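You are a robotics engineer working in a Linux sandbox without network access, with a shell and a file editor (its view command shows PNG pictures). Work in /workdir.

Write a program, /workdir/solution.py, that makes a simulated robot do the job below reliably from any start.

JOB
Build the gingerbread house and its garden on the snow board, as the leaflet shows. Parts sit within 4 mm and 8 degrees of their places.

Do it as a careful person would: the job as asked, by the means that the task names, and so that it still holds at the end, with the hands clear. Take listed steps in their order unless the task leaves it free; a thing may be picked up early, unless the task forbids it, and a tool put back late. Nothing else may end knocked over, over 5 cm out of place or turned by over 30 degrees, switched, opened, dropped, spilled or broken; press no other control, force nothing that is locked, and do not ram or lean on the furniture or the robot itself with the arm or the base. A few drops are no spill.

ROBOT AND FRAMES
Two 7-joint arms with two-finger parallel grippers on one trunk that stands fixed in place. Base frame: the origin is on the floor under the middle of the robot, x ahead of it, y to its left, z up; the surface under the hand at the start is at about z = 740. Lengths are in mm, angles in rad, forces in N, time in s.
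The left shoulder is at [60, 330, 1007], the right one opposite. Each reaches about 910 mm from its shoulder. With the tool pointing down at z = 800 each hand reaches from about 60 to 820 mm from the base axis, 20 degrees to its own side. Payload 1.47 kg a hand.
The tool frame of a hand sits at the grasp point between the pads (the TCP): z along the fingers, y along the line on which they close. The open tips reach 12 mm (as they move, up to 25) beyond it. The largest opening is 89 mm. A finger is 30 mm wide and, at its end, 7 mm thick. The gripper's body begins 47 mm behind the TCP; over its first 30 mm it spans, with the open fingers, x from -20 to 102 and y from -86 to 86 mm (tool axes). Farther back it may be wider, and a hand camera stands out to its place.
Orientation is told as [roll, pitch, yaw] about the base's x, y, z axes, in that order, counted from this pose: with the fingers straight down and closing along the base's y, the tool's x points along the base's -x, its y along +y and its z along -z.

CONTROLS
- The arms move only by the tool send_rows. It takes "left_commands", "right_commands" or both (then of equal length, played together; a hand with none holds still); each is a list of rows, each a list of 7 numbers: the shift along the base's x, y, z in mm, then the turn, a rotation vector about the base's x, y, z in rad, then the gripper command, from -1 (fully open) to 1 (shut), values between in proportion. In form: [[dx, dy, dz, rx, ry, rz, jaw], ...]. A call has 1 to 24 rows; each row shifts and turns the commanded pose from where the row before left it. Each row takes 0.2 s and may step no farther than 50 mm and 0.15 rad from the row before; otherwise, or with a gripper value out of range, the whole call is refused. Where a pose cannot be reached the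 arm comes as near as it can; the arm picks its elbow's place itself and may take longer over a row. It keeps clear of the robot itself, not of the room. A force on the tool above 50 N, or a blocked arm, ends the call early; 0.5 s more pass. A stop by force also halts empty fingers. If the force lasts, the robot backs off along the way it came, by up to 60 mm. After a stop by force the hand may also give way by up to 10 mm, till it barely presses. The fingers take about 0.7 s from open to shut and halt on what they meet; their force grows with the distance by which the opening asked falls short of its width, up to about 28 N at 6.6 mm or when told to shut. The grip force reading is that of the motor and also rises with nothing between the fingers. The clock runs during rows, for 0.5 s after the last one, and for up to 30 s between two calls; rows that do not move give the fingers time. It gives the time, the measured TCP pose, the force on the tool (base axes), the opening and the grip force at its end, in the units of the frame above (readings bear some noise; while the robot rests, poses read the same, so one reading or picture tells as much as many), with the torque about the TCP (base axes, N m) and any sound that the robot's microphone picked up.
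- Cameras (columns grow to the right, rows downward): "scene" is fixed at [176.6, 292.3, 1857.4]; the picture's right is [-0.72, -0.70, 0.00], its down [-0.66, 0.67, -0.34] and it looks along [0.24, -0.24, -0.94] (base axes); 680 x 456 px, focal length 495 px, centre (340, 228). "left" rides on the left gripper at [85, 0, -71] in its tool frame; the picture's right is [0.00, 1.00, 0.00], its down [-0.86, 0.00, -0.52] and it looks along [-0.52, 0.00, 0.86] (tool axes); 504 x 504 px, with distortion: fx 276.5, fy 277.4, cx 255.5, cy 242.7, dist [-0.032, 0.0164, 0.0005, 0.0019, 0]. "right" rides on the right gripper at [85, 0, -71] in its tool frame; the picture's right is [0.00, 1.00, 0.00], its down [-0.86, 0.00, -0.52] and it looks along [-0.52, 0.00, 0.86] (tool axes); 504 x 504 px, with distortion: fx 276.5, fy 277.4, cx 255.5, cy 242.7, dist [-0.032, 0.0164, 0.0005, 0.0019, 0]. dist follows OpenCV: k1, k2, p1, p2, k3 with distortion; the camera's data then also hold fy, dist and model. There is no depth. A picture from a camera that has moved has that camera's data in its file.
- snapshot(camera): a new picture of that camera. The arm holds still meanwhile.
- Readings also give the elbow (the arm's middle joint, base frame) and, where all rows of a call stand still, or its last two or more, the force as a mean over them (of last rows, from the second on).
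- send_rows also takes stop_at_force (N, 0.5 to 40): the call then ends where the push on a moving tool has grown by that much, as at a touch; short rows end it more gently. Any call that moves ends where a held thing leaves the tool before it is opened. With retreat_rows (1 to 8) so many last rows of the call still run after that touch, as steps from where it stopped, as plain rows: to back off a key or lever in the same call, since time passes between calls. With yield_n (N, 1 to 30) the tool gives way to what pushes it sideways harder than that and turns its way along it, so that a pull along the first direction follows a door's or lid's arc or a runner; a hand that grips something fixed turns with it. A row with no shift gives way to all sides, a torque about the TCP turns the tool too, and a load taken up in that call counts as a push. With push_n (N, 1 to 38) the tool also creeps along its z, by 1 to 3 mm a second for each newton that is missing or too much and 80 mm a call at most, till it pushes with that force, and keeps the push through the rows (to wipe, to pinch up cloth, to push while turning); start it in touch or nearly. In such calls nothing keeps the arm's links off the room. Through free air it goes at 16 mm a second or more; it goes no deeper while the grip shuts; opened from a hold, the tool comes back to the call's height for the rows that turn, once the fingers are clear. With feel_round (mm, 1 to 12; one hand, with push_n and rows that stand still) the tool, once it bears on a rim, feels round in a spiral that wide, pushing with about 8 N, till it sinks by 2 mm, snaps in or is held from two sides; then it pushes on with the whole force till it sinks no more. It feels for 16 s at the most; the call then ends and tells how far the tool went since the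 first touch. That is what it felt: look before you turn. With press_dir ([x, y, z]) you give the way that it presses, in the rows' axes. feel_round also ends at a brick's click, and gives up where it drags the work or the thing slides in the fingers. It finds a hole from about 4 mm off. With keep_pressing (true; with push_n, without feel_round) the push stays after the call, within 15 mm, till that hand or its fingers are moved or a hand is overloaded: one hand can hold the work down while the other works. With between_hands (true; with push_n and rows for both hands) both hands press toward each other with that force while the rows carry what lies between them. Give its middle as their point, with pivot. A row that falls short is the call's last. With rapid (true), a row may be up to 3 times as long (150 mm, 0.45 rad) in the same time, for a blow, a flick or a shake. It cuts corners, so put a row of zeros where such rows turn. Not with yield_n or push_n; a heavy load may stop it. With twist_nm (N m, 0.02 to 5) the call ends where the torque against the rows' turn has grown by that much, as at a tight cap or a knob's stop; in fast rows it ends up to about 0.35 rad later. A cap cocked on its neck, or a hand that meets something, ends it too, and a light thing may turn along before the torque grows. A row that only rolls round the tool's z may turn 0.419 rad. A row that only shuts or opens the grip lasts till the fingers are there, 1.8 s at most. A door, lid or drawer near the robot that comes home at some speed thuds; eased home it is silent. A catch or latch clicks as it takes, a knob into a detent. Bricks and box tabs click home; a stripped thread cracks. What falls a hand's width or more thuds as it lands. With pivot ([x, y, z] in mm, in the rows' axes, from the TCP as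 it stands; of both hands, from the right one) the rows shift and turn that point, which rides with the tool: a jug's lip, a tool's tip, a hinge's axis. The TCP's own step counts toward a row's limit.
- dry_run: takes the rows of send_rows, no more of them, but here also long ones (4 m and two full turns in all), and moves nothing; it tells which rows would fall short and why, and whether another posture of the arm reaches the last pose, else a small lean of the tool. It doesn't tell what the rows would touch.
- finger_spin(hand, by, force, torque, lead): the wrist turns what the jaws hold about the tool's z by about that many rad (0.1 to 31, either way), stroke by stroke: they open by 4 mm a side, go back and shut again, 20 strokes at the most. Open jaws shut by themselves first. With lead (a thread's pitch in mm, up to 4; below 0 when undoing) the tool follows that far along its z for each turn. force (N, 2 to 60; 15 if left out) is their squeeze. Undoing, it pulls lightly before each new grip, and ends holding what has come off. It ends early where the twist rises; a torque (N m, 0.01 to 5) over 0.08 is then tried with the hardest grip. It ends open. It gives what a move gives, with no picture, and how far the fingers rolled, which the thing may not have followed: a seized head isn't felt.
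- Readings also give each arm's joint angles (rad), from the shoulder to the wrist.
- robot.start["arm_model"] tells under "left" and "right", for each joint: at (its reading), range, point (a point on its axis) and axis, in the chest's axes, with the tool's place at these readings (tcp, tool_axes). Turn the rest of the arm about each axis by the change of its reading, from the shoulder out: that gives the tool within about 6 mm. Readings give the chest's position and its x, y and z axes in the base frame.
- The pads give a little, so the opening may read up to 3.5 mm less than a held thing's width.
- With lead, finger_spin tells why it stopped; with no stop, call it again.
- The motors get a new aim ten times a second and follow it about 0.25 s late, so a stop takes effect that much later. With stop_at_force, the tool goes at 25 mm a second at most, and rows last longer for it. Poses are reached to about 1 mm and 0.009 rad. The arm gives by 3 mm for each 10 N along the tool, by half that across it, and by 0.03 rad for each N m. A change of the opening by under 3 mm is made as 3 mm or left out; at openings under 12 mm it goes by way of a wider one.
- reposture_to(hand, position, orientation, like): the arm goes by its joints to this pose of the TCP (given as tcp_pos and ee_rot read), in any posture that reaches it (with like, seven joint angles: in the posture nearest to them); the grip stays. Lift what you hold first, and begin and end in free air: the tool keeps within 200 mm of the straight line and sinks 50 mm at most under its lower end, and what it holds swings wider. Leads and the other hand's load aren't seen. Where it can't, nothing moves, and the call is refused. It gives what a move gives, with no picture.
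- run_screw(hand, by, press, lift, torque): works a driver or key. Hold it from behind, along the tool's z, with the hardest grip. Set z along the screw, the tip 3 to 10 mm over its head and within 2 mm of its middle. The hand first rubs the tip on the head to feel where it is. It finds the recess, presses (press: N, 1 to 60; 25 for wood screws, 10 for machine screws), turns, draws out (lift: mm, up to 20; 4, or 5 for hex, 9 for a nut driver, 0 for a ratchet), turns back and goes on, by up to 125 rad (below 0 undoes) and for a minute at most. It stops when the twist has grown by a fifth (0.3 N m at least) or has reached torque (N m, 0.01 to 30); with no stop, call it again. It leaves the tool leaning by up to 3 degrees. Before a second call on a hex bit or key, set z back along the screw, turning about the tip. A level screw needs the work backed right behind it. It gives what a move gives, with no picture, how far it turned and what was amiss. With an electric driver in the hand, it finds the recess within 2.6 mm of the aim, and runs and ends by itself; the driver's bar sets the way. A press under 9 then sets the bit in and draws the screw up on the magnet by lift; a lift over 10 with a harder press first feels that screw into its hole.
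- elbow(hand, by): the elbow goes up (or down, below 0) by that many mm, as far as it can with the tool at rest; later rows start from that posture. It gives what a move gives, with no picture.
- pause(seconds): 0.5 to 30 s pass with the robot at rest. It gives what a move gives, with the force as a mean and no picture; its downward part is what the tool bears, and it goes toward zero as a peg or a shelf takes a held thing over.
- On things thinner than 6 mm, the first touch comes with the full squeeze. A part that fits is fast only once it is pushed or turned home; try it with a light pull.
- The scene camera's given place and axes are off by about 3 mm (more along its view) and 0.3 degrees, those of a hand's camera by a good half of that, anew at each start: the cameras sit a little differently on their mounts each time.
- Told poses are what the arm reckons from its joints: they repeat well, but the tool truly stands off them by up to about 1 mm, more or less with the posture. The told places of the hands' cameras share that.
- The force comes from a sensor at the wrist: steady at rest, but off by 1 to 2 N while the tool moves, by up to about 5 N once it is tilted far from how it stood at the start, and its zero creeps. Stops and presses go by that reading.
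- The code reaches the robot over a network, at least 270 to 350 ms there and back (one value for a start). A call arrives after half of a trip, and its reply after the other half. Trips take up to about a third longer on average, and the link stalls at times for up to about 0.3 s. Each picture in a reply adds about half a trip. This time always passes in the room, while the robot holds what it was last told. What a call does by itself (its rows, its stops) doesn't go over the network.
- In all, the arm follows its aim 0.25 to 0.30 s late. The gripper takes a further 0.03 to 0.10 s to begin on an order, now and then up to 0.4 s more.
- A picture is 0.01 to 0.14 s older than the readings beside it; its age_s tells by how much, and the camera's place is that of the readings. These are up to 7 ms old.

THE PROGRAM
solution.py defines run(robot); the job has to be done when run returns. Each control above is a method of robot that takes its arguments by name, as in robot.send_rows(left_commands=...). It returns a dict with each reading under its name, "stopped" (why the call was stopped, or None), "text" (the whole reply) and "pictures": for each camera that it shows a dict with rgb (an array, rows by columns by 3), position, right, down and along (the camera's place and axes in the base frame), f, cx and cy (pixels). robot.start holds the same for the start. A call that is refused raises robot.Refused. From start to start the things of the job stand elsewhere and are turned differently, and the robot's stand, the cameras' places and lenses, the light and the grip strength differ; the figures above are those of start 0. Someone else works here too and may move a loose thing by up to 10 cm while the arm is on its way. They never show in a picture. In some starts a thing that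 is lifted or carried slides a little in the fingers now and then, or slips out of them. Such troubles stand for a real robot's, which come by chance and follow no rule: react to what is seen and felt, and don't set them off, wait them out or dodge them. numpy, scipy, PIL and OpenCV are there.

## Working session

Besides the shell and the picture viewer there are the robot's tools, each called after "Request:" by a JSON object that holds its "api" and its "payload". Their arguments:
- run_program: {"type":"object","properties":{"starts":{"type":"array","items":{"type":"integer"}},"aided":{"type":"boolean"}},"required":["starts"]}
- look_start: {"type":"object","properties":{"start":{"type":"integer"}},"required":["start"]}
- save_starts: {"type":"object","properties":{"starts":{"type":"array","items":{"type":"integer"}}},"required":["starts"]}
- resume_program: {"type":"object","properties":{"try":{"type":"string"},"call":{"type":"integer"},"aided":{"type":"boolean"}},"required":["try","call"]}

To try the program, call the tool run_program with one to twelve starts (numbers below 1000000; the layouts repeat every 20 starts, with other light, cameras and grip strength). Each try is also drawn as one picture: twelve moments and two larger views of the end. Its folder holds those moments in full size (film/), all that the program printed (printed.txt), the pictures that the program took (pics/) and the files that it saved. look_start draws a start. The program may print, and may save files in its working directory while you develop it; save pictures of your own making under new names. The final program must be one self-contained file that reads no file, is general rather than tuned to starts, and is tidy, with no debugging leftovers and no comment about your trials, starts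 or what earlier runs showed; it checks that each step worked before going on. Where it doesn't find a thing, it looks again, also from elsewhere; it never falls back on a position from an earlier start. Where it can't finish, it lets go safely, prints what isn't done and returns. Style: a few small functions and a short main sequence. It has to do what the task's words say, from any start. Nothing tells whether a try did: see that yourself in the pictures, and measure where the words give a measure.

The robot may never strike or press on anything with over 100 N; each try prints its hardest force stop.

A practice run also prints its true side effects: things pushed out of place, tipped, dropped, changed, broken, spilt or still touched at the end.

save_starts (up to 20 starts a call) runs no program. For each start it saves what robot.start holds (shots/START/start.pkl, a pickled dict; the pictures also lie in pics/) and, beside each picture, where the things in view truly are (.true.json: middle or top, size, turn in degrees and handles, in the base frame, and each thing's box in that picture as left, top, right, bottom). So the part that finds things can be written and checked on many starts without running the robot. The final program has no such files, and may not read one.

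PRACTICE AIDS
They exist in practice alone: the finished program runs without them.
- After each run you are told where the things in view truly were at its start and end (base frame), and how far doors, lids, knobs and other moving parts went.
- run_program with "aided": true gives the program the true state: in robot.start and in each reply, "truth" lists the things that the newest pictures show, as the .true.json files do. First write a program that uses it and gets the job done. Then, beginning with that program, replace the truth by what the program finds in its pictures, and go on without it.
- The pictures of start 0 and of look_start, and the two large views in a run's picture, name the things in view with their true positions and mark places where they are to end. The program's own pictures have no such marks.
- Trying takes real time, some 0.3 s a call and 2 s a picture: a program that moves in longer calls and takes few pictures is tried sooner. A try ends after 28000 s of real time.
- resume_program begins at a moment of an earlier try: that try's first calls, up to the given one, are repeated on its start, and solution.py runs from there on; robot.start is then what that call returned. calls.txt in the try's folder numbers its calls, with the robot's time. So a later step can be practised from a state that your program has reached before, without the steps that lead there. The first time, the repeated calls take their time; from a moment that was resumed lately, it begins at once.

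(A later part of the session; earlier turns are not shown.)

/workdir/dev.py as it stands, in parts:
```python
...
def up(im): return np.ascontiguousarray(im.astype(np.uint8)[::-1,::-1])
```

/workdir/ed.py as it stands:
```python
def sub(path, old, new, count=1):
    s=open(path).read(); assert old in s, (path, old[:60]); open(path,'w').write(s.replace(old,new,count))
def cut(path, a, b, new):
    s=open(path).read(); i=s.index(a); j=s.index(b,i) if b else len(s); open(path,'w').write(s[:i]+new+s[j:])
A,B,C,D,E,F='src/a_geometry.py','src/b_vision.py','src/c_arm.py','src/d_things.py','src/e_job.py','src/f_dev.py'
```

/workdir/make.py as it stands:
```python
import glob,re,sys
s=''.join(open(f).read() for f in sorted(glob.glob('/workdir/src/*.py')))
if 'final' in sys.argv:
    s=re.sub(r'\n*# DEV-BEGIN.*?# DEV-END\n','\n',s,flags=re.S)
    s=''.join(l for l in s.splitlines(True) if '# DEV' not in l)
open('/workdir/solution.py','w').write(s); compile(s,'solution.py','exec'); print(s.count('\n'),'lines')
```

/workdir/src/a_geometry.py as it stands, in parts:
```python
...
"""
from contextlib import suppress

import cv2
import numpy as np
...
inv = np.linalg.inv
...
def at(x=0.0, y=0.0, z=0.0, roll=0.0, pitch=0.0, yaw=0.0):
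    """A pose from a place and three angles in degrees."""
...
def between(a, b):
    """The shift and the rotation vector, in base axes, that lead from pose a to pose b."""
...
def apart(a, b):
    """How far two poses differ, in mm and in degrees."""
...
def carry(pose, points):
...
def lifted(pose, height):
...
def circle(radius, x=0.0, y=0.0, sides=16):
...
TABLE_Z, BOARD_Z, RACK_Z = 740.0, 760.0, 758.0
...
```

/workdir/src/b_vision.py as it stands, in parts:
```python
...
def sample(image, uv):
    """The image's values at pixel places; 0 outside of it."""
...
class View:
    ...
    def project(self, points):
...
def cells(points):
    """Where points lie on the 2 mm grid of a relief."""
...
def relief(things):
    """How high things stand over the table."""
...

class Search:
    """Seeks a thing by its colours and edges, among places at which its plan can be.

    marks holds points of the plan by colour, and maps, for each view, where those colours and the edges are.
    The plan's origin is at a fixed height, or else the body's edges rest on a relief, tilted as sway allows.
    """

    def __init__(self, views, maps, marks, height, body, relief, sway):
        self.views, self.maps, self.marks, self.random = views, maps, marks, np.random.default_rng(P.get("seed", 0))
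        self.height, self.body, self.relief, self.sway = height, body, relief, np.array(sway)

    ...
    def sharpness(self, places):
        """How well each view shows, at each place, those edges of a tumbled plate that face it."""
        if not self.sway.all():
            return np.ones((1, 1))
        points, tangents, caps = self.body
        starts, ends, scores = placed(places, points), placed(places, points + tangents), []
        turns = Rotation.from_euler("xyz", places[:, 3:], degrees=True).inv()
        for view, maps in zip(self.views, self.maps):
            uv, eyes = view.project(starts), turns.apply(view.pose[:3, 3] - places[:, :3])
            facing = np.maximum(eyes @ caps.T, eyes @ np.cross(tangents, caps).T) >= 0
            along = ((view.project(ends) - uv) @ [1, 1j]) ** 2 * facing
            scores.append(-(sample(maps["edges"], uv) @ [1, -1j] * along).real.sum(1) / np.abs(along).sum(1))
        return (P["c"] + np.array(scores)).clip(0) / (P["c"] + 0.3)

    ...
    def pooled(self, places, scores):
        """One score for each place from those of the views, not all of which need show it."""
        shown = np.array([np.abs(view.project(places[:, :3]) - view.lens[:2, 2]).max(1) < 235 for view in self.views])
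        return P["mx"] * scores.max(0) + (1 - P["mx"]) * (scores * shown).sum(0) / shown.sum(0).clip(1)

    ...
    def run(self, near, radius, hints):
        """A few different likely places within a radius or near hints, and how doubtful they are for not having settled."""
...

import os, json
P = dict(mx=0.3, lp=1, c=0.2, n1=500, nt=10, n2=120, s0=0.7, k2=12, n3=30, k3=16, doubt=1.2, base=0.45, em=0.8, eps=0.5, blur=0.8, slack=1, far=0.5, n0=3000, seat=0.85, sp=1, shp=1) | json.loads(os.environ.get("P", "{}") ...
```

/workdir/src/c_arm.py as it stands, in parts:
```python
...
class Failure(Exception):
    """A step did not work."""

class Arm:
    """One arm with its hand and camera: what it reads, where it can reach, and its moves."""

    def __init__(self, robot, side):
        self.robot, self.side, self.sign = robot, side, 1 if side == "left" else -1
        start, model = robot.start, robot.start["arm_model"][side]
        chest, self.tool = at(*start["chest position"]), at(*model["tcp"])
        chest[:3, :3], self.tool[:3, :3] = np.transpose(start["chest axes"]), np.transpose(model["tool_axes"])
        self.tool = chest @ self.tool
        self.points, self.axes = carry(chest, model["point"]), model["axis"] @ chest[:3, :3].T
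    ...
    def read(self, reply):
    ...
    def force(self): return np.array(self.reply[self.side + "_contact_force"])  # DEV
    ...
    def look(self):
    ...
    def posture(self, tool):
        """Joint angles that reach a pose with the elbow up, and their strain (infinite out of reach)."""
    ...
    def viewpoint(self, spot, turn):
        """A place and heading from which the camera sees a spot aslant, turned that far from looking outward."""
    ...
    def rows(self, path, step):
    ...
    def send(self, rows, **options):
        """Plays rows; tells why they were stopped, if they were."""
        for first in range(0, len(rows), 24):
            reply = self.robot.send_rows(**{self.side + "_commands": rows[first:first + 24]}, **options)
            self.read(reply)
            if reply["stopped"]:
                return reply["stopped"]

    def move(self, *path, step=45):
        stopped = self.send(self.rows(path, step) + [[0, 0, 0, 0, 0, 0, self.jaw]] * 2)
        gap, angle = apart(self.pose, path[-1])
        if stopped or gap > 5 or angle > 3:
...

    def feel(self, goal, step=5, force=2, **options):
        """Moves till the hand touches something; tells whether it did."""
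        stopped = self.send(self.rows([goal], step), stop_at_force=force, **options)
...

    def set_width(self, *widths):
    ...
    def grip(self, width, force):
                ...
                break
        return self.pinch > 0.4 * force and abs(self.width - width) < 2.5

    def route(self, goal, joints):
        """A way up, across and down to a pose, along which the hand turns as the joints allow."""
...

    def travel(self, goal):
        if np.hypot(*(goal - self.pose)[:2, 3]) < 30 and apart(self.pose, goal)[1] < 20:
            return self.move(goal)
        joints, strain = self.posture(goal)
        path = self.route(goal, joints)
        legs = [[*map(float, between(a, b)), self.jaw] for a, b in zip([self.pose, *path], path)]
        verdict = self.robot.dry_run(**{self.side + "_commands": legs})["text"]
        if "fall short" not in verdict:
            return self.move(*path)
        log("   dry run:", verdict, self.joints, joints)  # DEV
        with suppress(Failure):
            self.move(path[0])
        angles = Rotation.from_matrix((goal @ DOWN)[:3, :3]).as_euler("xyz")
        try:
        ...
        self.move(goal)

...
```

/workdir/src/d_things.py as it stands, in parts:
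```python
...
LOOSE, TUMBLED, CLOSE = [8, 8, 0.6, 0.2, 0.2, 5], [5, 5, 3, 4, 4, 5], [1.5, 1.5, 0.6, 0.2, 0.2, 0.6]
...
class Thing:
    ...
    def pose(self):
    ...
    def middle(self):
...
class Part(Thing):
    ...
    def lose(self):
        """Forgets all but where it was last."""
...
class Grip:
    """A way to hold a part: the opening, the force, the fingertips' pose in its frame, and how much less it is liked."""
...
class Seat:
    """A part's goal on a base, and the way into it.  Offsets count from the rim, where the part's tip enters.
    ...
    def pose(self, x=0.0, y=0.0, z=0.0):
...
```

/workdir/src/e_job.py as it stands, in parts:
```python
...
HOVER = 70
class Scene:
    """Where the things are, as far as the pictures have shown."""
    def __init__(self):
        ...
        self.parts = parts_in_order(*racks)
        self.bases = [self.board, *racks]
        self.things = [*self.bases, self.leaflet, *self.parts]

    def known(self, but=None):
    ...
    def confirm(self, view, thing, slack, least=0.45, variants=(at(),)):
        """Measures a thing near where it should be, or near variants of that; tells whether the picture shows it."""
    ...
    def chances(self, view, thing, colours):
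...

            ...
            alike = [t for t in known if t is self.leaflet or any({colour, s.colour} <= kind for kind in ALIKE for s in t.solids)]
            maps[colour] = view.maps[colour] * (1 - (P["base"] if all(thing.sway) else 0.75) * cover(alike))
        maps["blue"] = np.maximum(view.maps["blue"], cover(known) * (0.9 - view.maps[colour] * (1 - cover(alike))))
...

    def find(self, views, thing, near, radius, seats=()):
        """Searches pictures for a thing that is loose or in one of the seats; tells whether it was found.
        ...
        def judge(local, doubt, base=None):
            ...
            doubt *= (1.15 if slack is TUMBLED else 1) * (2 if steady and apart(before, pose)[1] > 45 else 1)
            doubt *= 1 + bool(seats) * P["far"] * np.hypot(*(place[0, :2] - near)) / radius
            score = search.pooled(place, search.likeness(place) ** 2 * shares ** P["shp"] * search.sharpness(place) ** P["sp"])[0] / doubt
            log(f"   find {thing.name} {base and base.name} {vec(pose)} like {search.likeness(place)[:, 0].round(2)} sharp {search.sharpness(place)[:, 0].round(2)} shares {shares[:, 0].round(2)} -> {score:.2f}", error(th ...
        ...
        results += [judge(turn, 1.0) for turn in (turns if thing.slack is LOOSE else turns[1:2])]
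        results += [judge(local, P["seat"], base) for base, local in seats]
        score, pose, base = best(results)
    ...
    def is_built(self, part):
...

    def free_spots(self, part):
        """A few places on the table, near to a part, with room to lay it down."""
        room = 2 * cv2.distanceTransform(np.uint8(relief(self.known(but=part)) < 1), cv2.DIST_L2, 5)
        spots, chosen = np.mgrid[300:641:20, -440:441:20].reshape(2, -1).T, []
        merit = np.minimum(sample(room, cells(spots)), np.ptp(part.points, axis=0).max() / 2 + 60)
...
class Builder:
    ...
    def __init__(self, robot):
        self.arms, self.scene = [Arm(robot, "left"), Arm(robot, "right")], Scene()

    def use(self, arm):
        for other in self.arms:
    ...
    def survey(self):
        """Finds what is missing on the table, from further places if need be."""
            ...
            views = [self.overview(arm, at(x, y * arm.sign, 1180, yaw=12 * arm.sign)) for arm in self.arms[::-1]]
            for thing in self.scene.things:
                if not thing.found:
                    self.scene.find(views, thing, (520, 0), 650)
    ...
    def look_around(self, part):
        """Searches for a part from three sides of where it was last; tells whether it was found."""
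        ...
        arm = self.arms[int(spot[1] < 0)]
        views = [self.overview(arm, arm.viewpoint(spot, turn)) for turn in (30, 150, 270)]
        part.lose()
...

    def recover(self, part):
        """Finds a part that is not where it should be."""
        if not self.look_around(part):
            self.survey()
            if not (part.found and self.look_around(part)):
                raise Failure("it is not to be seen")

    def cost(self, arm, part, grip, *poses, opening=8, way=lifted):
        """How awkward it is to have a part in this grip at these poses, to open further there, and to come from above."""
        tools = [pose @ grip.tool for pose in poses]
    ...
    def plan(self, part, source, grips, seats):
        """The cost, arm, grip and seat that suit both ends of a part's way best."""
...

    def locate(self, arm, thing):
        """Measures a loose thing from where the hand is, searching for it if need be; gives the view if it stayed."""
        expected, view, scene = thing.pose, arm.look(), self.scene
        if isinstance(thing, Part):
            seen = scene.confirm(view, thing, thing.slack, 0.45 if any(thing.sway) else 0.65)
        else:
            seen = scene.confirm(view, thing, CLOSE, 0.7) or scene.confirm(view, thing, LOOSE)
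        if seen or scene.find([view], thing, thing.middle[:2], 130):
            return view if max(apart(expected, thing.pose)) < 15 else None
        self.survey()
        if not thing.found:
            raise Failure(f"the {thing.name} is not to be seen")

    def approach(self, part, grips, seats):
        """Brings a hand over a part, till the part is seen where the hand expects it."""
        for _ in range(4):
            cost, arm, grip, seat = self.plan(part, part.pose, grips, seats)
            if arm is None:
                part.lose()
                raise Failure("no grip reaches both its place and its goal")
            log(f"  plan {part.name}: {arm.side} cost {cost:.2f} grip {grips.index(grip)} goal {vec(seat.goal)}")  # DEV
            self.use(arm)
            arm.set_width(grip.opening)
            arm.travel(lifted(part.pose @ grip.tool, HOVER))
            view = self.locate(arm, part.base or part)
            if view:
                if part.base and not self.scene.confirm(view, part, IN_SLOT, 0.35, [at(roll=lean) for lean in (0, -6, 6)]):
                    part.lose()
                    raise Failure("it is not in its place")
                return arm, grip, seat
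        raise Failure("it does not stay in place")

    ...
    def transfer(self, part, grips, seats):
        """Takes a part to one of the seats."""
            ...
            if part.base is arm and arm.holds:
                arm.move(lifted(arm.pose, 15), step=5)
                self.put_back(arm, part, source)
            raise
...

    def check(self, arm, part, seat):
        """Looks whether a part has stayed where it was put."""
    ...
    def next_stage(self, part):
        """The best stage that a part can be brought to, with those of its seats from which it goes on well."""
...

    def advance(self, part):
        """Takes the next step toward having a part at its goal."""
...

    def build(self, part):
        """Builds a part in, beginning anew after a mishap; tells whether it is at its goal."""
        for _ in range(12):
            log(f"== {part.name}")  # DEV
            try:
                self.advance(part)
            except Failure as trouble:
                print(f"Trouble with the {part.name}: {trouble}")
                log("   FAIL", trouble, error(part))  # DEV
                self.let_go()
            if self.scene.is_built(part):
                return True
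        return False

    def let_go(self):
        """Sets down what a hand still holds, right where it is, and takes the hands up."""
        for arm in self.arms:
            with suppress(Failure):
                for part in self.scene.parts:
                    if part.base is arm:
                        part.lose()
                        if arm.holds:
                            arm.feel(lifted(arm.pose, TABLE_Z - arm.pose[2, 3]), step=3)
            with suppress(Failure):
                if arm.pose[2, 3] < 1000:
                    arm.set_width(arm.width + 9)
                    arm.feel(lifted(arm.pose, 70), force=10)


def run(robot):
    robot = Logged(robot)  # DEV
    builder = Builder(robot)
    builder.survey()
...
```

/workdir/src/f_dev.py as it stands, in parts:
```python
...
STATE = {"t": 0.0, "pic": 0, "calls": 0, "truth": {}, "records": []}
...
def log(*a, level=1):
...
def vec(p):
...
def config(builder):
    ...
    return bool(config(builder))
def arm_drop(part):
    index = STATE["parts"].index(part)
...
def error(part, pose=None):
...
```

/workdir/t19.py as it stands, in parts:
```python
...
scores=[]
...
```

```bash
cd /workdir && sed -n 185,260p runs/022_start127/log.txt | cut -c1-230; echo; sed -n 112,124p runs/022_start126/log.txt | cut -c1-300; grep -n "" runs/022_start126/calls.txt | sed -n 690,700p | cut -c1-400
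```

```text
[ 794.2 c370 p45]    fit garden rack d [ 1.1  2.  -0.5 -0.  -0.1  0.2] share 0.60 n 460 
[ 794.2 c370 p45]    fit garden rack d [ 1.2  2.  -0.5 -0.  -0.1  0.2] share 0.60 n 460 
[ 794.2 c370 p45]    fit lower tree d [-0.1  0.1  0.   4.2 -0.   0.1] share 0.85 n 59 true: [0.9 0.3 6.4] yaw -0 tilt 18/1
[ 803.6 c375 p45]    grip 0.8 width 6.3 force 10.2
[ 806.2 c377 p45]    grip 1.5 width 5.9 force 25.0
[ 814.5 c382 p46]    fit snow board d [ 1.1  0.5 -0.7  0.2  0.  -0.1] share 0.84 n 1358 
[ 814.5 c382 p46]    hand lower tree pinch 25.3 width 5.9 true: [0.9 0.2 6.1] yaw -0 tilt 11/8
[ 829.0 c386 p46]    touch (0, -8) at [-0.5 -7.4 -3.8] F [0.3 0.5 0. ]
[ 830.4 c388 p47]    fit snow board d [ 0.5 -0.2  0.   0.  -0.1 -0.1] share 0.75 n 841 
[ 830.4 c388 p47]    gauge [-1.  -7.1 -4.1] true: [-0.   1.2  6.2] yaw -0 tilt 10/8
[ 837.2 c390 p47]    touch [0. 0.] at [-0.3  0.4 -3.8] F [-0.3  0.7  0.1]
[ 840.7 c391 p47]    slide [ 7.6 -0.3 -4.5] F [ 0.2  1.  -0.1]
[ 842.6 c392 p47]    upright [ 4.5  0.3  7.1 -0.1  0.3  0. ] F [ 0.   0.7 -0.2]
[ 844.0 c393 p47]    push [ 4.5  0.3  6.8 -0.1  0.3 -0.1] F [0.2 1.  0.3]
[ 849.1 c397 p48]    fit snow board d [-0.4 -0.1 -0.5  0.   0.   0.1] share 0.83 n 1370 
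[ 849.1 c397 p48]    hand lower tree pinch 25.6 width 5.9 true: [0.7 0.3 2.7] yaw -0 tilt 11/7
[ 861.9 c401 p48]    touch (0, -8) at [-0.9 -7.3  0.3] F [0.  0.6 0.3]
[ 863.3 c403 p49]    fit snow board d [ 0.2  0.2  0.4 -0.  -0.  -0.1] share 0.75 n 854 
[ 863.3 c403 p49]    gauge [-1.1 -7.4 -0.1] true: [0.7 0.4 2.3] yaw -0 tilt 10/8
[ 869.9 c405 p49]    touch [0. 0.] at [ 0.1  0.2 -4.5] F [0.3 0.5 0. ]
[ 873.4 c406 p49]    slide [ 7.7 -0.1 -4.7] F [ 0.2  0.8 -0.3]
[ 875.2 c407 p49]    upright [ 5.  -0.   8.1 -0.1  0.3 -0.2] F [ 0.1  0.4 -0.2]
[ 876.7 c408 p49]    push [ 5.2 -0.   7.3 -0.1  0.3 -0.2] F [-0.1  0.8  0. ]
[ 881.8 c412 p50]    fit snow board d [-0.2 -0.1 -0.2  0.   0.   0.1] share 0.84 n 1373 
[ 881.8 c412 p50]    hand lower tree pinch 26.1 width 5.9 true: [1.  0.1 2.4] yaw -0 tilt 10/8
[ 894.6 c416 p50]    touch (0, -8) at [ 0.1 -7.8  0.1] F [0.3 0.7 0.2]
[ 895.9 c418 p51]    fit snow board d [ 0.1 -0.1  0.2 -0.1 -0.1 -0. ] share 0.75 n 834 
[ 895.9 c418 p51]    gauge [-0.1 -7.9 -0.1] true: [0.8 0.8 2.3] yaw -0 tilt 10/8
[ 903.1 c420 p51]    touch [0. 0.] at [-0.4 -0.1 -4.9] F [-0.1  0.6  0. ]
[ 906.6 c421 p51]    slide [ 7.3 -0.7 -5.2] F [-0.1  0.5  0.2]
[ 908.5 c422 p51]    upright [ 5.  -0.5  7.7 -0.1  0.2 -0.1] F [ 0.   0.6 -0.4]
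[ 909.9 c423 p51]    push [ 5.  -0.2  7.3 -0.2  0.2 -0.1] F [-0.3  0.7  1.1]
[ 915.0 c427 p52]    fit snow board d [-0.  -0.  -0.2  0.  -0.   0. ] share 0.85 n 1359 
[ 915.0 c427 p52]    hand lower tree pinch 26.1 width 5.9 true: [0.8 0.8 2.1] yaw -0 tilt 10/8
[ 927.9 c431 p52]    touch (0, -8) at [-1.2 -8.   0.3] F [0.1 0.3 0.8]
[ 929.3 c433 p53]    fit snow board d [ 0.1  0.1  0.3 -0.1  0.  -0. ] share 0.76 n 844 
[ 929.3 c433 p53]    gauge [-1.3 -8.   0. ] true: [1.1 0.7 2.2] yaw -0 tilt 10/8
[ 936.2 c435 p53]    touch [0. 0.] at [-0.2  0.2 -4.2] F [0.3 0.7 0.4]
[ 939.7 c436 p53]    slide [ 8.   0.1 -4.3] F [0.1 0.6 0.3]
[ 941.6 c437 p53]    upright [ 4.4 -0.4  8.3 -0.3  0.3  0. ] F [-0.1  0.5  0.3]
[ 943.0 c438 p53]    push [ 4.5  0.1  7.1 -0.4  0.3  0.1] F [-0.3  0.8  1. ]
[ 944.4 c439 p53]    push [ 4.4  0.2  7.1 -0.4  0.3  0.1] F [-0.4  0.8  0.2]
[ 946.5 c440 p53]    FAIL transfer it does not go in 25.3 5.9
[ 954.2 c445 p54]    fit garden rack d [ 0.1  1.  -0.3  0.  -0.2  0.2] share 0.79 n 375 
[ 954.2 c445 p54]    hand lower tree pinch 25.4 width 5.9 true: [1.  0.2 2.1] yaw 0 tilt 11/8
[ 967.3 c449 p54]    touch (0, -8) at [-0.1 -7.6 -0.5] F [0.3 0.5 0.7]
[ 968.7 c451 p55]    fit garden rack d [-0.1 -0.   0.3  0.1  0.1 -0. ] share 0.69 n 261 
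[ 968.7 c451 p55]    gauge [-0.  -7.5 -0.5] true: [1.1 0.4 2.2] yaw -0 tilt 11/8
[ 974.0 c453 p55]    touch [0. 0.] at [0.2 0.4 0.1] F [0.3 0.4 0.5]
[ 979.8 c455 p55]    touch [ 0.   -0.75] at [-0.  -0.8 -4.3] F [0.3 0.5 0. ]
[ 983.3 c456 p55]    slide [ 7.7 -0.7 -4.4] F [ 0.2  0.5 -0.2]
[ 985.2 c457 p55]    upright [ 4.9 -0.5  6.9  0.3 -0.   0.1] F [ 0.1  0.6 -0.2]
[ 986.5 c458 p55]    push [ 4.8 -0.2  6.1  0.4  0.1  0. ] F [0.3 0.5 0.3]
[ 991.9 c462 p56]    fit garden rack d [-0.2  0.3 -0.3 -0.1 -0.1  0.1] share 0.75 n 370 
[ 991.9 c462 p56]    hand lower tree pinch 25.6 width 5.9 true: [ 1.3 -0.1  2.1] yaw -0 tilt 11/8
[1004.6 c466 p56]    touch (0, -8) at [-1.1 -7.4  0.1] F [0.1 0.4 0.4]
[1005.9 c468 p57]    fit garden rack d [ 0.  -0.2  0.4  0.1  0.1 -0.1] share 0.69 n 262 
[1005.9 c468 p57]    gauge [-1.3 -7.2 -0.1] true: [1.4 0.1 1.7] yaw -0 tilt 11/8
[1012.9 c470 p57]    touch [ 0.  -0.5] at [ 0.4 -0.6 -3.8] F [0.1 0.6 0.2]
[1016.4 c471 p57]    slide [ 8.  -0.5 -4.2] F [-0.2  0.9 -0.1]
[1018.3 c472 p57]    upright [ 5.4 -0.4  7.6  0.4  0.1 -0.1] F [0.  0.4 0.2]
[1019.6 c473 p57]    push [ 5.5 -0.5  6.4  0.4  0.2 -0.1] F [-0.1  0.6  1. ]
[1020.9 c474 p57]    push [ 5.4 -0.4  6.3  0.4  0.2 -0.1] F [0.1 0.6 0.3]
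[1026.0 c478 p58]    fit garden rack d [-0.1  0.3 -0.3 -0.1 -0.1  0.1] share 0.78 n 374 
[1026.0 c478 p58]    hand lower tree pinch 25.8 width 5.9 true: [1.7 0.3 1.9] yaw -0 tilt 11/8
[1038.6 c482 p58]    touch (0, -8) at [-0.3 -7.6  0.2] F [0.1 0.7 1.2]
[1040.0 c484 p59]    fit garden rack d [ 0.3 -0.1  0.3  0.1  0.1 -0.1] share 0.69 n 260 
[1040.0 c484 p59]    gauge [-0.7 -7.5  0. ] true: [1.8 0.1 1.8] yaw -0 tilt 11/8
[1045.3 c486 p59]    touch [ 0.  -0.5] at [-0.  -0.  -0.4] F [0.3 0.4 0.9]
[1051.5 c488 p59]    touch [ 0. -1.] at [-0.2 -1.8 -5.3] F [0.  0.3 0.2]
[1055.0 c489 p59]    slide [ 7.6 -1.6 -4.4] F [ 0.1  0.5 -0.1]
[1056.9 c490 p59]    upright [ 4.6 -1.7  6.7  0.4 -0.  -0.1] F [0.4 0.4 0.1]
[1058.2 c491 p59]    push [ 4.6 -1.5  6.6  0.3  0.1 -0. ] F [0.2 0.5 0.4]
[1063.3 c495 p60]    fit garden rack d [-0.4  0.3 -0.4 -0.1 -0.1  0. ] share 0.77 n 369 
[1063.3 c495 p60]    hand lower tree pinch 25.9 width 5.9 true: [1.6 0.5 1.7] yaw -0 tilt 11/8
[1076.0 c499 p60]    touch (0, -8) at [ 0.8 -8.4  0.5] F [ 0.5  0.8 -0.2]

[1347.9 c675 p97]    upright [ 1.3  0.1  7.8 -0.1 -0.1 -0.1] F [ 0.3 -0.8 -0.3]
[1349.9 c676 p97]    push [ 1.2 -0.6 -0.1 -0.  -0.  -0.1] F [ 0.2 -1.1  0.4]
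[1355.9 c681 p98]    fit snow board d [ 0.1  0.1 -0.2  0.  -0.1  0. ] share 1.00 n 705 
[1355.9 c681 p98]    fit lower tree d [ 0.1 -1.1  1.2 -0.6  0.4 -0.5] share 0.83 n 112 true: [ 1.4 -0.1 -0.5] yaw 0 tilt 0/1
[1355.9 c681 p98] == lower tree
[1355.9 c681 p98]   plan lower tree: right cost 0.35 grip 9 goal [113. -22. -12.   0.   0.   0.]
[1369.7 c687 p99]    fit garden rack d [ 2.1  0.6 -0.3 -0.1 -0.1 -0.2] share 0.69 n 402 
[1369.7 c687 p99]    fit garden rack d [ 2.5  0.6 -0.  -0.  -0.1 -0.2] share 0.71 n 402 
[1369.7 c687 p99]    fit lower tree d [-0.2 -0.1  0.1  0.3 -0.   0. ] share 0.71 n 62 true: [-1.8 -0.6 -0.9] yaw 0 tilt 0/0
[1379.1 c692 p99]    grip 0.8 width 6.5 force 25.1
[1389.9 c696 p99]    TEXT ['right hand out of reach, approached as far as the arm can: row 9 (row 9: joint 1 at its end (1 is at the shoulder); short by 15.0 mm and 0.087 rad)']
[1389.9 c696 p99]    FAIL transfer the right arm fell short by 160 mm and 17 degrees 24.9 6.5
[1391.8 c697 p99]    FAIL the right arm fell short by 6 mm and 1 degrees true: [-152.6   28.2 -269.5] yaw 14 tilt 0/14
690:690 1372.3 s send_rows
691:691 1375.0 s send_rows
692:692 1376.5 s send_rows
693:693 1377.8 s send_rows
694:694 1379.1 s send_rows
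695:695 1381.2 s send_rows
696:696 1381.5 s dry_run
697:697 1387.2 s send_rows
698:698 1389.9 s send_rows
699:699 1391.8 s send_rows
700:700 1397.5 s send_rows
```

```bash
cd /workdir && sed -n 260,330p runs/022_start127/log.txt | cut -c1-200 | grep -v "touch\|gauge"
```

```text
[1077.4 c501 p61]    fit garden rack d [ 0.2 -0.3  0.3  0.   0.1 -0. ] share 0.73 n 261 
[1087.6 c504 p61]    slide [ 7.5 -0.6 -4.5] F [0.  0.9 0.3]
[1089.5 c505 p61]    upright [ 4.5 -0.5  6.8  0.4  0.5 -0. ] F [0.1 0.6 0.4]
[1090.9 c506 p61]    push [ 4.7 -0.2  6.3  0.4  0.5 -0.1] F [0.4 0.5 0.7]
[1093.0 c507 p61]    FAIL it does not go in true: [-2.3 -7.2 -9.8] yaw -0 tilt 11/2
[1100.5 c510 p61] == lower tree
[1134.1 c527 p64]    fit garden rack d [-0.8 -1.6  0.3  0.   0.  -0.1] share 0.64 n 404 
[1134.1 c527 p64]    found lower tree garden rack [ 430.9 -332.8  746.2   -2.7   -0.1  -89.8] 0.30 true: [5.3 0.4 7.3] yaw -0 tilt 21/3
[1134.1 c527 p64] == lower tree
[1134.1 c527 p64]   plan lower tree: right cost 0.90 grip 3 goal [113. -22. -12.   0.   0. 180.]
[1151.5 c533 p65]    fit garden rack d [-0.7  1.   0.   0.1  0.1 -0.1] share 0.50 n 344 
[1151.5 c533 p65]    fit garden rack d [-3.5  0.9  0.6  0.1 -0.1 -1.3] share 0.49 n 344 
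[1151.5 c533 p65]    fit lower tree d [-0.   0.1  0.   0.6  0.  -0.2] share 0.84 n 61 true: [9.2 1.2 6.7] yaw 1 tilt 21/2
[1161.0 c538 p65]    grip 0.8 width 5.9 force 12.9
[1173.8 c544 p66]    fit snow board d [-0.2  0.3 -0.2  0.1  0.  -0. ] share 0.84 n 1359 
[1173.8 c544 p66]    hand lower tree pinch 12.1 width 5.9 true: [ 9.8 -0.8  5.7] yaw 0 tilt 29/7
[1188.9 c550 p67]    fit snow board d [ 0.5 -0.4  0.3 -0.  -0.1  0.1] share 0.79 n 865 
[1199.4 c553 p67]    slide [ 7.3  0.3 -4.2] F [-0.1  0.9  0.2]
[1201.3 c554 p67]    upright [-4.9  0.1  7.3  0.2 -0.2 -0.1] F [-0.1  0.7  0.3]
[1203.0 c555 p67]    push [-5.   0.1  2.7  0.3 -0.2  0.1] F [-0.2  0.7  0.4]
[1204.3 c556 p67]    push [-4.9 -0.1  2.7  0.2 -0.3  0. ] F [-0.1  0.8  0.2]
[1210.3 c561 p68]    fit snow board d [-0.5 -0.  -0.5  0.1  0.   0.1] share 0.80 n 1204 
[1210.3 c561 p68]    fit lower tree d [-0.2 -0.3  0.2 -0.2 -0.4  0.1] share 0.88 n 104 true: [ 4.6 -0.6  8.1] yaw -0 tilt 22/0
[1210.3 c561 p68] == upper tree
[1210.3 c561 p68]   plan upper tree: right cost 0.25 grip 0 goal [-113.  -22.    1.    0.    0.  -90.]
[1223.9 c567 p69]    fit garden rack d [ 2.2  0.6 -0.2 -0.  -0.   1.2] share 0.70 n 386 
[1223.9 c567 p69]    fit upper tree d [-0.  -0.1  0.  -0.3 -0.  -0. ] share 0.79 n 67 true: [2.4 0.1 0.4] yaw -0 tilt 0/1
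[1233.3 c572 p69]    grip 0.8 width 6.7 force 11.7
[1235.9 c574 p69]    grip 1.5 width 6.3 force 26.0
[1247.2 c580 p70]    fit snow board d [-0.5  1.3  0.9  0.1  0.1  0.1] share 0.89 n 1071 
[1247.2 c580 p70]    hand upper tree pinch 25.8 width 6.3 true: [ 2.6 -0.5  0.7] yaw -0 tilt 1/0
[1253.2 c584 p71]    fit snow board d [-0.2 -0.   0.1 -0.1  0.1 -0. ] share 0.86 n 895 
[1262.7 c587 p71]    aim [0. 0.] at [ 0.   0.2 -0.5] true: [ 4.  -0.8 12.7] yaw -0 tilt 1/0
[1268.4 c588 p71]    push [-0.5 -0.3 -0.3  0.2  0.   0. ] F [-0.3  0.6  1.3]
[1274.4 c593 p72]    fit snow board d [-0.  -0.1  0.1  0.  -0.  -0. ] share 0.88 n 953 
[1274.4 c593 p72]    fit upper tree d [-0.3 -0.9  0.1 -0.2 -0.5 -0.7] share 1.00 n 44 true: [2.7 0.2 1. ] yaw 0 tilt 0/0
[1274.4 c593 p72] == upper tree
[1274.4 c593 p72]   plan upper tree: right cost 0.12 grip 9 goal [113. -22.   1.   0.   0.  90.]
[1286.2 c599 p73]    fit garden rack d [ 0.3  0.4 -0.4  0.   0.1  0.3] share 0.67 n 345 
[1286.2 c599 p73]    fit garden rack d [ 0.4  0.5 -0.4  0.   0.1  0.3] share 0.65 n 345 
[1286.2 c599 p73]    fit upper tree d [ 0.1 -0.3  0.   0.3  0.  -0.1] share 0.69 n 67 true: [ 1.2 -0.   1.1] yaw -0 tilt 0/0
[1295.6 c604 p73]    grip 0.8 width 6.7 force 11.8
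[1298.2 c606 p73]    grip 1.5 width 6.3 force 25.7
[1304.8 c609 p73]    STOP send_rows test drop in row 6 of 22
[1304.8 c609 p73]    FAIL transfer test drop in row 6 of 22 21.1 0.0
[1304.8 c609 p73]    FAIL test drop in row 6 of 22 true: [  73.8    1.2 -219.5] yaw -23 tilt 0/3
[1304.8 c609 p73] == upper tree
[1334.5 c625 p76]    fit garden rack d [ 0.9 -1.6  0.1 -0.  -0.1  0.2] share 0.72 n 323 
[1334.5 c625 p76]    found upper tree None [ 510.  -337.3  759.7   90.    -0.   -93. ] 0.61 true: [-0.6  1.3 -2.9] yaw -2 tilt 90/90
[1334.5 c625 p76] == upper tree
[1334.5 c625 p76]   plan upper tree: right cost 3.39 grip 18 goal [113. -22.   1.   0.   0. -90.]
[1348.1 c631 p77]    fit upper tree d [ 0.6  0.1 -2.6 -0.  -0.1  0. ] share 0.74 n 231 true: [-1.2  1.2 -0.3] yaw -2 tilt 90/90
[1357.4 c636 p77]    grip 0.8 width 30.3 force 9.2
[1360.0 c638 p77]    grip 1.5 width 30.3 force 9.9
[1362.6 c640 p77]    grip 2.2 width 30.3 force 12.1
[1374.6 c646 p78]    fit snow board d [ 1.  -0.6 -0.8 -0.  -0.2 -0.1] share 0.79 n 1313 
[1374.6 c646 p78]    hand upper tree pinch 12.4 width 30.3 true: [-0.5  0.7  0.7] yaw -1 tilt 1/0
[1380.6 c650 p79]    fit snow board d [-0.1  0.1 -0.1  0.  -0.1 -0. ] share 0.84 n 1031 
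[1390.1 c653 p79]    aim [0. 0.] at [-0.1 -0.2 -0.5] true: [-0.4  1.4 13. ] yaw -1 tilt 1/0
[1393.1 c654 p79]    push [-1.2  0.4 27.9 -0.2  0.1  0.3] F [-0.4 -0.2  1.7]
[1394.7 c655 p79]    push [-2.1  0.1 26.3 -0.5  0.1  0.3] F [-0.5  0.   1.6]
[1396.4 c656 p79]    push [-3.6  1.3 23.6 -0.7  0.1  0.3] F [-0.5 -0.6  2.3]
[1399.8 c658 p79]    aim [-1.5  -1.75] at [ -3.   -0.3 -15.9] true: [ 2.7  1.1 28.4] yaw -0 tilt 1/0
```

```bash
cd /workdir && grep -h "TEXT\|dry run" runs/02[0-2]_*/log.txt | sed 's/^\[[^]]*\] *//' | cut -c1-230 | sed 's/[0-9.]\+/N/g' | sort | uniq -c | sort -rn | head -20; grep -h "out of reach" runs/02[0-2]_*/log.txt | cut -c1-250 | head -20; grep -h "slide \[" runs/021_*/log.txt | sed 's/.*slide \[//' | awk '{x=$1<0?-$1:$1; print int(x)}' | sort -n | uniq -c
```

```text
      8 TEXT ['heard: thud']
      4 TEXT ['left hand out of reach, approached as far as the arm can: row N (row N: the arm is stretched; short by N mm and N rad)']
      2 dry run: left hand would fall short: row N (row N: the arm is stretched; short by N mm and N rad; another posture of the arm reaches the last pose) [ N  N  N  N -N  N -N] [-N -N  N    N  N    N
      1 dry run: right hand would fall short: row N, N (row N: the arm is stretched; short by N mm and N rad; another posture of the arm reaches the last pose) [-N  N  N  N -N  N -N] [ N  N  N    N  N
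      1 dry run: right hand would fall short: row N (row N: the arm would meet the robot's body; short by N mm and N rad; another posture of the arm reaches the last pose) [ N   N -N  N  N  N -N] [ N  N -N
      1 dry run: left hand would fall short: row N, N, N, N, N, N, N (row N: the arm would meet the robot's body; short by N mm and N rad; another posture of the arm reaches the last pose) [ N  N -N  N -N -N    
      1 dry run: left hand would fall short: row N (row N: the arm is stretched; short by N mm and N rad; another posture of the arm reaches the last pose) [-N  N    N  N -N  N -N ] [-N -N  N    N  N    N
      1 dry run: left hand would fall short: row N (row N: the arm is stretched; short by N mm and N rad; another posture of the arm reaches the last pose) [ N  N -N  N -N    N -N] [-N  N   N   N  N 
      1 dry run: left hand would fall short: row N (row N: the arm is stretched; short by N mm and N rad; another posture of the arm reaches the last pose) [ N  N  N  N -N  N  N] [ N  N -N  N -N 
      1 TEXT ['right hand out of reach, approached as far as the arm can: row N (row N: joint N at its end (N is at the shoulder); short by N mm and N rad)']
      1 TEXT ['heard: thud, thud']
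[1050.0 c531 p61]    TEXT ['left hand out of reach, approached as far as the arm can: row 4 (row 4: the arm is stretched; short by 9.0 mm and 0.0 rad)']
[1054.5 c533 p61]    TEXT ['left hand out of reach, approached as far as the arm can: row 1 (row 1: the arm is stretched; short by 10.0 mm and 0.0 rad)']
[1059.1 c535 p61]    TEXT ['left hand out of reach, approached as far as the arm can: row 1 (row 1: the arm is stretched; short by 8.0 mm and 0.0 rad)']
[1470.1 c727 p73]    TEXT ['left hand out of reach, approached as far as the arm can: row 1 (row 1: the arm is stretched; short by 28.0 mm and 0.0 rad)']
[1389.9 c696 p99]    TEXT ['right hand out of reach, approached as far as the arm can: row 9 (row 9: joint 1 at its end (1 is at the shoulder); short by 15.0 mm and 0.087 rad)']
      3 1
      9 2
     28 3
     15 4
      1 5
```

```bash
cd /workdir && cat > tmp/e1.py <<'EOF'
import sys; sys.path.insert(0,'/workdir')
from ed import *
s=open(B).read()
s=s[:s.index('\n\nimport os, json')]
for k,v in dict(eps=0.5,blur=0.8,n0=3000,n1=500,nt=10,n2=120,s0=0.7,k2=12,n3=30,k3=16,doubt=1.2).items(): s=s.replace(f'P["{k}"]',str(v))
s=s.replace('P.get("seed", 0)','0').replace('(P["c"] + np.array(scores)).clip(0) / (P["c"] + 0.3)','(0.4 + 2 * np.array(scores)).clip(0)').replace('P["mx"] * scores.max(0) + (1 - P["mx"]) *','0.3 * scores.max(0) + 0.7 *')
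assert 'P[' not in s
open(B,'w').write(s)
s=open(E).read()
s=s.replace('P["base"]','0.45').replace('P["em"]','0.8').replace('P["far"]','0.5').replace(' ** P["shp"]','').replace(' ** P["sp"]','').replace('P["seat"]','0.85')
assert 'P[' not in s
open(E,'w').write(s)

# arm: out of reach
sub(C,'''class Arm:
''','''class OutOfReach(Failure):
    """An arm could not get where it was sent."""


class Arm:
''')
sub(C,'''                return reply["stopped"]
''','''                return reply["stopped"]
            if "out of reach" in reply["text"]:
                raise OutOfReach(f"the {self.side} arm does not get there")
''')
cut(C,'        gap, angle = apart(self.pose, path[-1])','\n    def feel','''        if stopped:
            raise Failure(stopped)
        gap, angle = apart(self.pose, path[-1])
        if gap > 5 or angle > 3:
            raise OutOfReach(f"the {self.side} arm fell short by {gap:.0f} mm and {angle:.0f} degrees")
''')
sub(C,'abs(self.width - width) < 2.5','abs(self.width - width) < 4')
cut(C,'    def travel(self, goal):','        angles = Rotation','''    def travel(self, goal):
        """Goes to a pose over the things on the table, in another posture if need be."""
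        if np.hypot(*(goal - self.pose)[:2, 3]) < 30 and apart(self.pose, goal)[1] < 20:
            return self.move(goal)
        joints = self.posture(goal)[0]
        path = self.route(goal, joints)
        legs = [[*map(float, between(a, b)), self.jaw] for a, b in zip([self.pose, *path], path)]
        with suppress(OutOfReach):
            if "fall short" not in self.robot.dry_run(**{self.side + "_commands": legs})["text"]:
                return self.move(*path)
            self.move(path[0])
        log("   reposture:", self.joints, joints)  # DEV
''')
EOF
python3 tmp/e1.py && grep -n "P\[" src/*.py t27.py t6.py t19.py | head; tail -5 src/b_vision.py; cat t27.py | head -40; cat dev.py
```

```text
            return [(place, 1.0) for place in likely]
        scales = np.geomspace(1, 0.03, 16)
        settled = self.climb(likely, self.lowness, [0, 0, 0, *(8 * self.sway), 0], scales)
        return [*((place, 1.0) for place in self.climb(settled, self.resting_merit, [size, size, 0, 0, 0, 10], scales)),
                *((place, 1.2) for place in likely)]
# finder benchmark: python3 t27.py [v] [case ...]
from t22 import *
import multiprocessing, io, contextlib
cv2.setNumThreads(1)
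dev.log=lambda *a,level=1: print(*a)
cases=pickle.load(open('tmp/cases.pkl','rb'))
def setup(i):
    d,k,t=cases[i]; f=pickle.load(open(d+'/finds.pkl','rb'))[k]
    if len(f['views'][0])<5: return None
    sc,th,vs=scene_of(d,f); return sc,th,vs,f,t
def one(i):
    sc,th,vs,f,t=setup(i); t0=time.process_time(); out=io.StringIO()
    with contextlib.redirect_stdout(out):
        ok=sc.find(vs,th,f['near'],f['radius'],[(sc.board,th.goals[0]),th.home] if len(vs)>1 else [])
    pts=th.points; mid=carry(th.pose,(pts.min(0)+pts.max(0))/2); w=carry(at(yaw=-t['yaw'])@th.pose,pts); w0=carry(th.pose,pts); errs=[np.linalg.norm(m-t['centre']) for m in (mid,carry(at(yaw=t['yaw']),(w.min(0)+w.max(0))/2),(w0.min(0)+w0.max(0))/2)]; err=errs[0]; tilt=np.degrees(np.arccos(th.pose[2,2]))
    text=out.getvalue(); score=text.split('found')[-1].split(']')[1].split()[0]
    import re
    hyp=[(float(m[0]),np.linalg.norm(np.array(m[1].split(),float)),abs(int(m[2])-int(m[3]))) for m in re.findall(r'-> (\S+) true: \[(.*?)\] yaw \S+ tilt (\d+)/(\d+)',text)]
    right=max([h[0] for h in hyp if h[1]<6.1 and h[2]<6],default=0)
    good=ok and err<6.1 and abs(tilt-t['tilt'])<5.5
    return i,good,f"{i:2d} {'ok ' if good else 'BAD'} {th.name:11s} v{len(vs)} s {score} right {right:.2f} err {err:4.1f} tilt {tilt:3.0f}/{t['tilt']:3d} {th.base.name if th.base else ''} {time.process_time()-t0:.0f}s",text,[draw(v,th,half=60 if len(vs)>1 else 120) for v in vs]
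if __name__=='__main__':
    ids=[int(a) for a in sys.argv[1:] if a.isdigit()] or [i for i in range(len(cases)) if i!=17 and len(pickle.load(open(cases[i][0]+'/finds.pkl','rb'))[cases[i][1]]['views'])>1]
    res=multiprocessing.Pool(2).map(one,ids,1); ims=[]
    for i,good,line,text,im in res:
        if verbose: print(text,end='')
        if not good or len(ids)<20: print(line)
        if not good or len(ids)<9:
            for m in (im+im+im)[:3]: ims.append(cv2.resize(m,(240,240))); cv2.putText(ims[-1],str(i),(5,20),0,.6,(255,0,0),2)
    print(sum(r[1] for r in res),'of',len(res),'scores',sorted(float(r[2].split(' s ')[1].split()[0]) for r in res if r[1])[:8],'time',np.mean([float(r[2].split()[-1][:-1]) for r in res]).round(1))
    if ims: tile(ims,6)
import glob,json,os,pickle,sys,time
os.environ['NOLOG']='1'
import numpy as np, cv2
exec(compile(''.join(open(f).read() for f in sorted(glob.glob('/workdir/src/*.py'))),'/workdir/solution.py','exec'))
from geo import load,save
def tile(ims,cols,out='/workdir/tmp/a.png'):
    ims=list(ims)
    while len(ims)%cols: ims.append(ims[0]*0)
    save(out,np.vstack([np.hstack(ims[i:i+cols]) for i in range(0,len(ims),cols)]))
class Fake:
    def __init__(s,n): s.start=pickle.load(open(f'/workdir/shots/{n%20}/start.pkl','rb'))
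def layout(n):
    th={}
    for c in ['scene','left','right']:
        for t in json.load(open(f'/workdir/shots/{n%20}/pics/000_{c}.true.json'))['things']: th[(t['name'],tuple(t['centre']))]=t
    by={}
    for (k,c),t in sorted(th.items()): by.setdefault(k,[]).append(t)
    return by
def true_scene(n,scene):
    L=layout(n); b=L['snow board'][0]; scene.board.local=at(*b['centre'][:2],760,yaw=b['yaw'])
    def rack(name,names,local):
        ts=[t for k in names for t in L.get(k,[])]
        t=ts[0]; c=np.mean([t['centre'] for t in ts],0); return at(*c[:2],758,yaw=t['yaw'])@at(*(-np.array(local)))
    scene.things[1].local=rack('w',['gable wall'],(0,38)); scene.things[2].local=rack('g',['chocolate door panel'],(-55,-20))
    for p,t in zip([p for p in scene.parts if p.name=='roof panel'],L['roof panel']): p.local=at(*t['centre'][:2],740,yaw=t['yaw'])
    for p in scene.parts:
        if 'lolli' in p.name:
            t=L[p.name][0]; p.local=at(*t['centre'][:2],751,yaw=t['yaw']-90)@at(x=16,pitch=78)
        if p.name=='candy stick': p.local=at(b['centre'][0]+175,b['centre'][1]+70,758,yaw=71+n*40)
    scene.things[3].local=at(b['centre'][0]+290,b['centre'][1]-200,740,yaw=-90)
    K=json.load(open('/workdir/known.json')).get(str(n%20))
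    if K: scene.things[3].local=at(*K['leaflet']); scene.parts[7].local=at(*K['candy stick'])
    for t in scene.things: t.found=True
PAL=dict(blue=(60,110,220),white=(255,255,255),ginger=(150,70,10),wood=(230,180,100),green=(0,190,0),red=(255,0,0),yellow=(255,255,0),pink=(255,120,220))
def classes(v):
    im=sum(v.maps[k][...,None]*np.array(c) for k,c in PAL.items())+(v.maps['neutral']-v.maps['white'])[...,None]*90
    return im.clip(0,255).astype(np.uint8)[::-1,::-1]
def pics(d): return sorted((f for f in glob.glob(d+'/pics/*.png') if not f.split('/')[-1].startswith('000')),key=lambda f:int(f.split('/')[-1].split('_')[0]))
MOUNT=at(85,0,-71,-31.15,0,90)
def survey_views(d):
    out=[]
    for s in pickle.load(open(d+'/survey.pkl','rb')):
        p=load(pics(d)[s['pic']-1]); g=white_balance(p['rgb']); m,sh=camera_mount(View(p,g,s['tool']@MOUNT),s['tool']); v=View(p,g,s['tool']@m); v.hand=hand_solid(89),s['tool']; v.share=sh; v.pic=p; out.append(v)
    return out
def up(im): return np.ascontiguousarray(im.astype(np.uint8)[::-1,::-1])
```

```bash
cd /workdir && cat > tmp/e2.py <<'EOF'
import sys; sys.path.insert(0,'/workdir')
from ed import *
sub(B,'''class Search:
''','''def table_in(views):
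    """Which cells of a relief lie between places where the views show the blue table."""
    y, x = np.mgrid[-700:700:2, 0:1100:2]
    blue = np.max([sample(view.maps["blue"], view.project(np.dstack([x, y, 0 * x + TABLE_Z]))) for view in views], 0)
    seen = np.argwhere(cv2.erode(blue, np.ones((11, 11))) > 0.5)[:, ::-1]
    return cv2.fillConvexPoly(np.zeros(x.shape, np.uint8), cv2.convexHull(np.int32(seen)), 1) > 0 if len(seen) else False


class Search:
''')
sub(E,'''        self.bases = [self.board, *racks]
''','''        self.bases, self.table = [self.board, *racks], False
''')
cut(E,'    def free_spots(self, part):','        spots, chosen','''    def obstacles(self, part):
        """The relief of the other things, with a wall at the table's edge."""
        return np.where(self.table, relief(self.known(but=part)), np.float32(100))

    def way_out(self, part):
        """The shift that takes a part away from the other things."""
        crowd, points = cv2.GaussianBlur(self.obstacles(part), (0, 0), 8), carry(part.pose, part.points)
        shifts = [at(*shift) for shift in circle(70)]
        return min(shifts, key=lambda shift: sum(sample(crowd, cells(points + k * shift[:3, 3])).sum() for k in (0.3, 0.6, 1)))

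    def free_spots(self, part):
        """A few places on the table, near to a part, with room to lay it down."""
        room = 2 * cv2.distanceTransform(np.uint8(self.obstacles(part) < 1), cv2.DIST_L2, 5)
''')
sub(E,'''        self.arms, self.scene = [Arm(robot, "left"), Arm(robot, "right")], Scene()
''','''        self.arms, self.scene = [Arm(robot, "left"), Arm(robot, "right")], Scene()
        self.turns = cycle([30, 150, 270, 70, 190, 310, 110, 230, 350])
''')
sub(A,'from contextlib import suppress\n','from contextlib import suppress\nfrom itertools import cycle\n')
sub(E,'''            for thing in self.scene.things:
                if not thing.found:''','''            self.scene.table |= table_in(views)
            for thing in self.scene.things:
                if not thing.found:''')
sub(E,'arm.viewpoint(spot, turn)) for turn in (30, 150, 270)]','arm.viewpoint(spot, next(self.turns))) for _ in range(3)]')
cut(E,'    def recover(self, part):','    def cost(','''    def recover(self, part):
        """Searches for a part that is not where it should be; tells whether it was found."""
        for _ in range(2):
            if self.look_around(part):
                return True
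            self.survey()
        return self.look_around(part)

''')
cut(E,'    def locate(self, arm, thing):','    def approach(','''    def locate(self, arm, thing):
        """Measures a loose thing from where the hand is, searching for it if need be; gives the view if it stayed."""
        expected, view, scene = thing.pose, arm.look(), self.scene
        if isinstance(thing, Part):
            seen = scene.confirm(view, thing, thing.slack, 0.35 if all(thing.sway) else 0.45 if any(thing.sway) else 0.65)
        else:
            seen = scene.confirm(view, thing, CLOSE, 0.7) or scene.confirm(view, thing, LOOSE)
        if not seen and any(thing.sway):
            raise Failure("it is not in its place")
        if seen or scene.find([view], thing, thing.middle[:2], 130):
            return view if max(apart(expected, thing.pose)) < 15 else None
        self.survey()
        if not thing.found:
            raise Failure(f"the {thing.name} is not to be seen")

    def drag(self, part):
        """Draws a part into the open, with the shut fingers pressed on it."""
        solid, goal = part.solids[0], self.scene.way_out(part) @ part.pose
        spots = carry(part.pose, 0.5 * (solid.middle + solid.points[::len(solid.points) // 12]))
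        touches = [Grip(0, 0, inv(part.pose) @ at(*spot, yaw=yaw)) for spot in spots for yaw in range(0, 360, 45)]
        _, arm, touch, _ = self.plan(part, lifted(part.pose, 4), touches, [Seat(part, None, goal)])
        if arm is not None:
            self.use(arm)
            arm.set_width(0)
            arm.travel(lifted(part.pose @ touch.tool, 40))
            if arm.feel(lifted(part.pose @ touch.tool, -15), step=1, force=2):
                arm.send(arm.rows([goal @ inv(part.pose) @ arm.pose], 4), push_n=3)
            log("   drag", arm.side, vec(part.pose @ touch.tool), vec(arm.pose), arm.force())  # DEV
            arm.move(lifted(arm.pose, HOVER))

''')
sub(E,'''            if arm is None:
                part.lose()
                raise Failure("no grip''','''            if arm is None or test_drag(part):  # DEV
                log("   NO GRIP", arm)  # DEV
                arm = None  # DEV
            if arm is None:
                if part.base is None:
                    self.drag(part)
                raise Failure("no grip''')
sub(E,'''[at(roll=lean) for lean in (0, -6, 6)]):
                    part.lose()
''','''[at(roll=lean) for lean in (0, -6, 6)]):
''')
sub(E,'''                arm.move(lifted(arm.pose, 15), step=5)
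                self.put_back''','''                with suppress(OutOfReach):
                    arm.move(lifted(arm.pose, 15), step=5)
                self.put_back''')
cut(E,'    def advance(self, part):','def run(robot)','''    def build(self, part):
        """Builds a part in, beginning anew after a mishap; tells whether it is at its goal."""
        for _ in range(10):
            log(f"== {part.name}")  # DEV
            if STATE["t"] > config(self).get("cap", 2400): return False  # DEV
            try:
                if not ((part.base or part).found or self.recover(part)):
                    return False
                if not self.scene.is_built(part):
                    self.check(part, *self.transfer(part, *self.next_stage(part)))
            except Failure as trouble:
                print(f"Trouble with the {part.name}: {trouble}")
                log("   FAIL", trouble, error(part))  # DEV
                self.let_go(part)
            if self.scene.is_built(part):
                return True
        return False

    def let_go(self, part):
        """Sets a part down right where it is, if a hand still holds it, and takes the hands up."""
        for arm in self.arms:
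            with suppress(Failure):
                if part.base is arm and arm.holds:
                    arm.feel(lifted(arm.pose, TABLE_Z - arm.pose[2, 3]), step=3)
            with suppress(Failure):
                if arm.pose[2, 3] < 1000:
                    arm.set_width(arm.width + 9)
                    arm.feel(lifted(arm.pose, 70), force=10)
        part.lose()


''')
sub(E,'    def check(self, arm, part, seat):','    def check(self, part, arm, seat):')
sub(F,'def arm_drop(part):','''def test_drag(part):
    index = STATE["parts"].index(part)
    if index in STATE["cfg"].get("drag", []) and part.base is None and any(part.sway):
        STATE["cfg"]["drag"].remove(index); return True
def arm_drop(part):''')
EOF
python3 tmp/e2.py && python3 make.py && cat t6.py | head -20
```

```text
1556 lines
from dev import *
import dev
quiet=len(sys.argv)<2 or sys.argv[1]=='q'
scores=[]
def lg(*a,level=1):
    if a[0].startswith('   found'): scores.append(a[0].split()[-1])
    if not quiet: print(*a)
dev.log=lg
for n in (map(int,[a for a in sys.argv[1:] if a!='q']) if len(sys.argv)>1 else range(100,110)):
    vs=survey_views(f'runs/012_start{n}'); sc=Scene(); tr=Scene(); true_scene(n,tr); t=time.process_time(); out=[]
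    for th,tt in zip(sc.things,tr.things):
        if not th.found:
            ok=sc.find(vs,th,(520,0),650)
            cands=[q for q in tr.things if q.name==tt.name]
            d=min((apart(th.pose,q.pose) for q in cands))
            out.append(f"{th.name[:4]} {'' if ok else 'MISS '}"+(f"{d[0]:.0f}/{d[1]:.0f}" if th.name not in('leaflet','candy stick') else str(vec(th.pose)[[0,1,5]].round()))+' '+scores[-1])
    print(n,' | '.join(out),f'{time.process_time()-t:.0f}s',flush=True)
```

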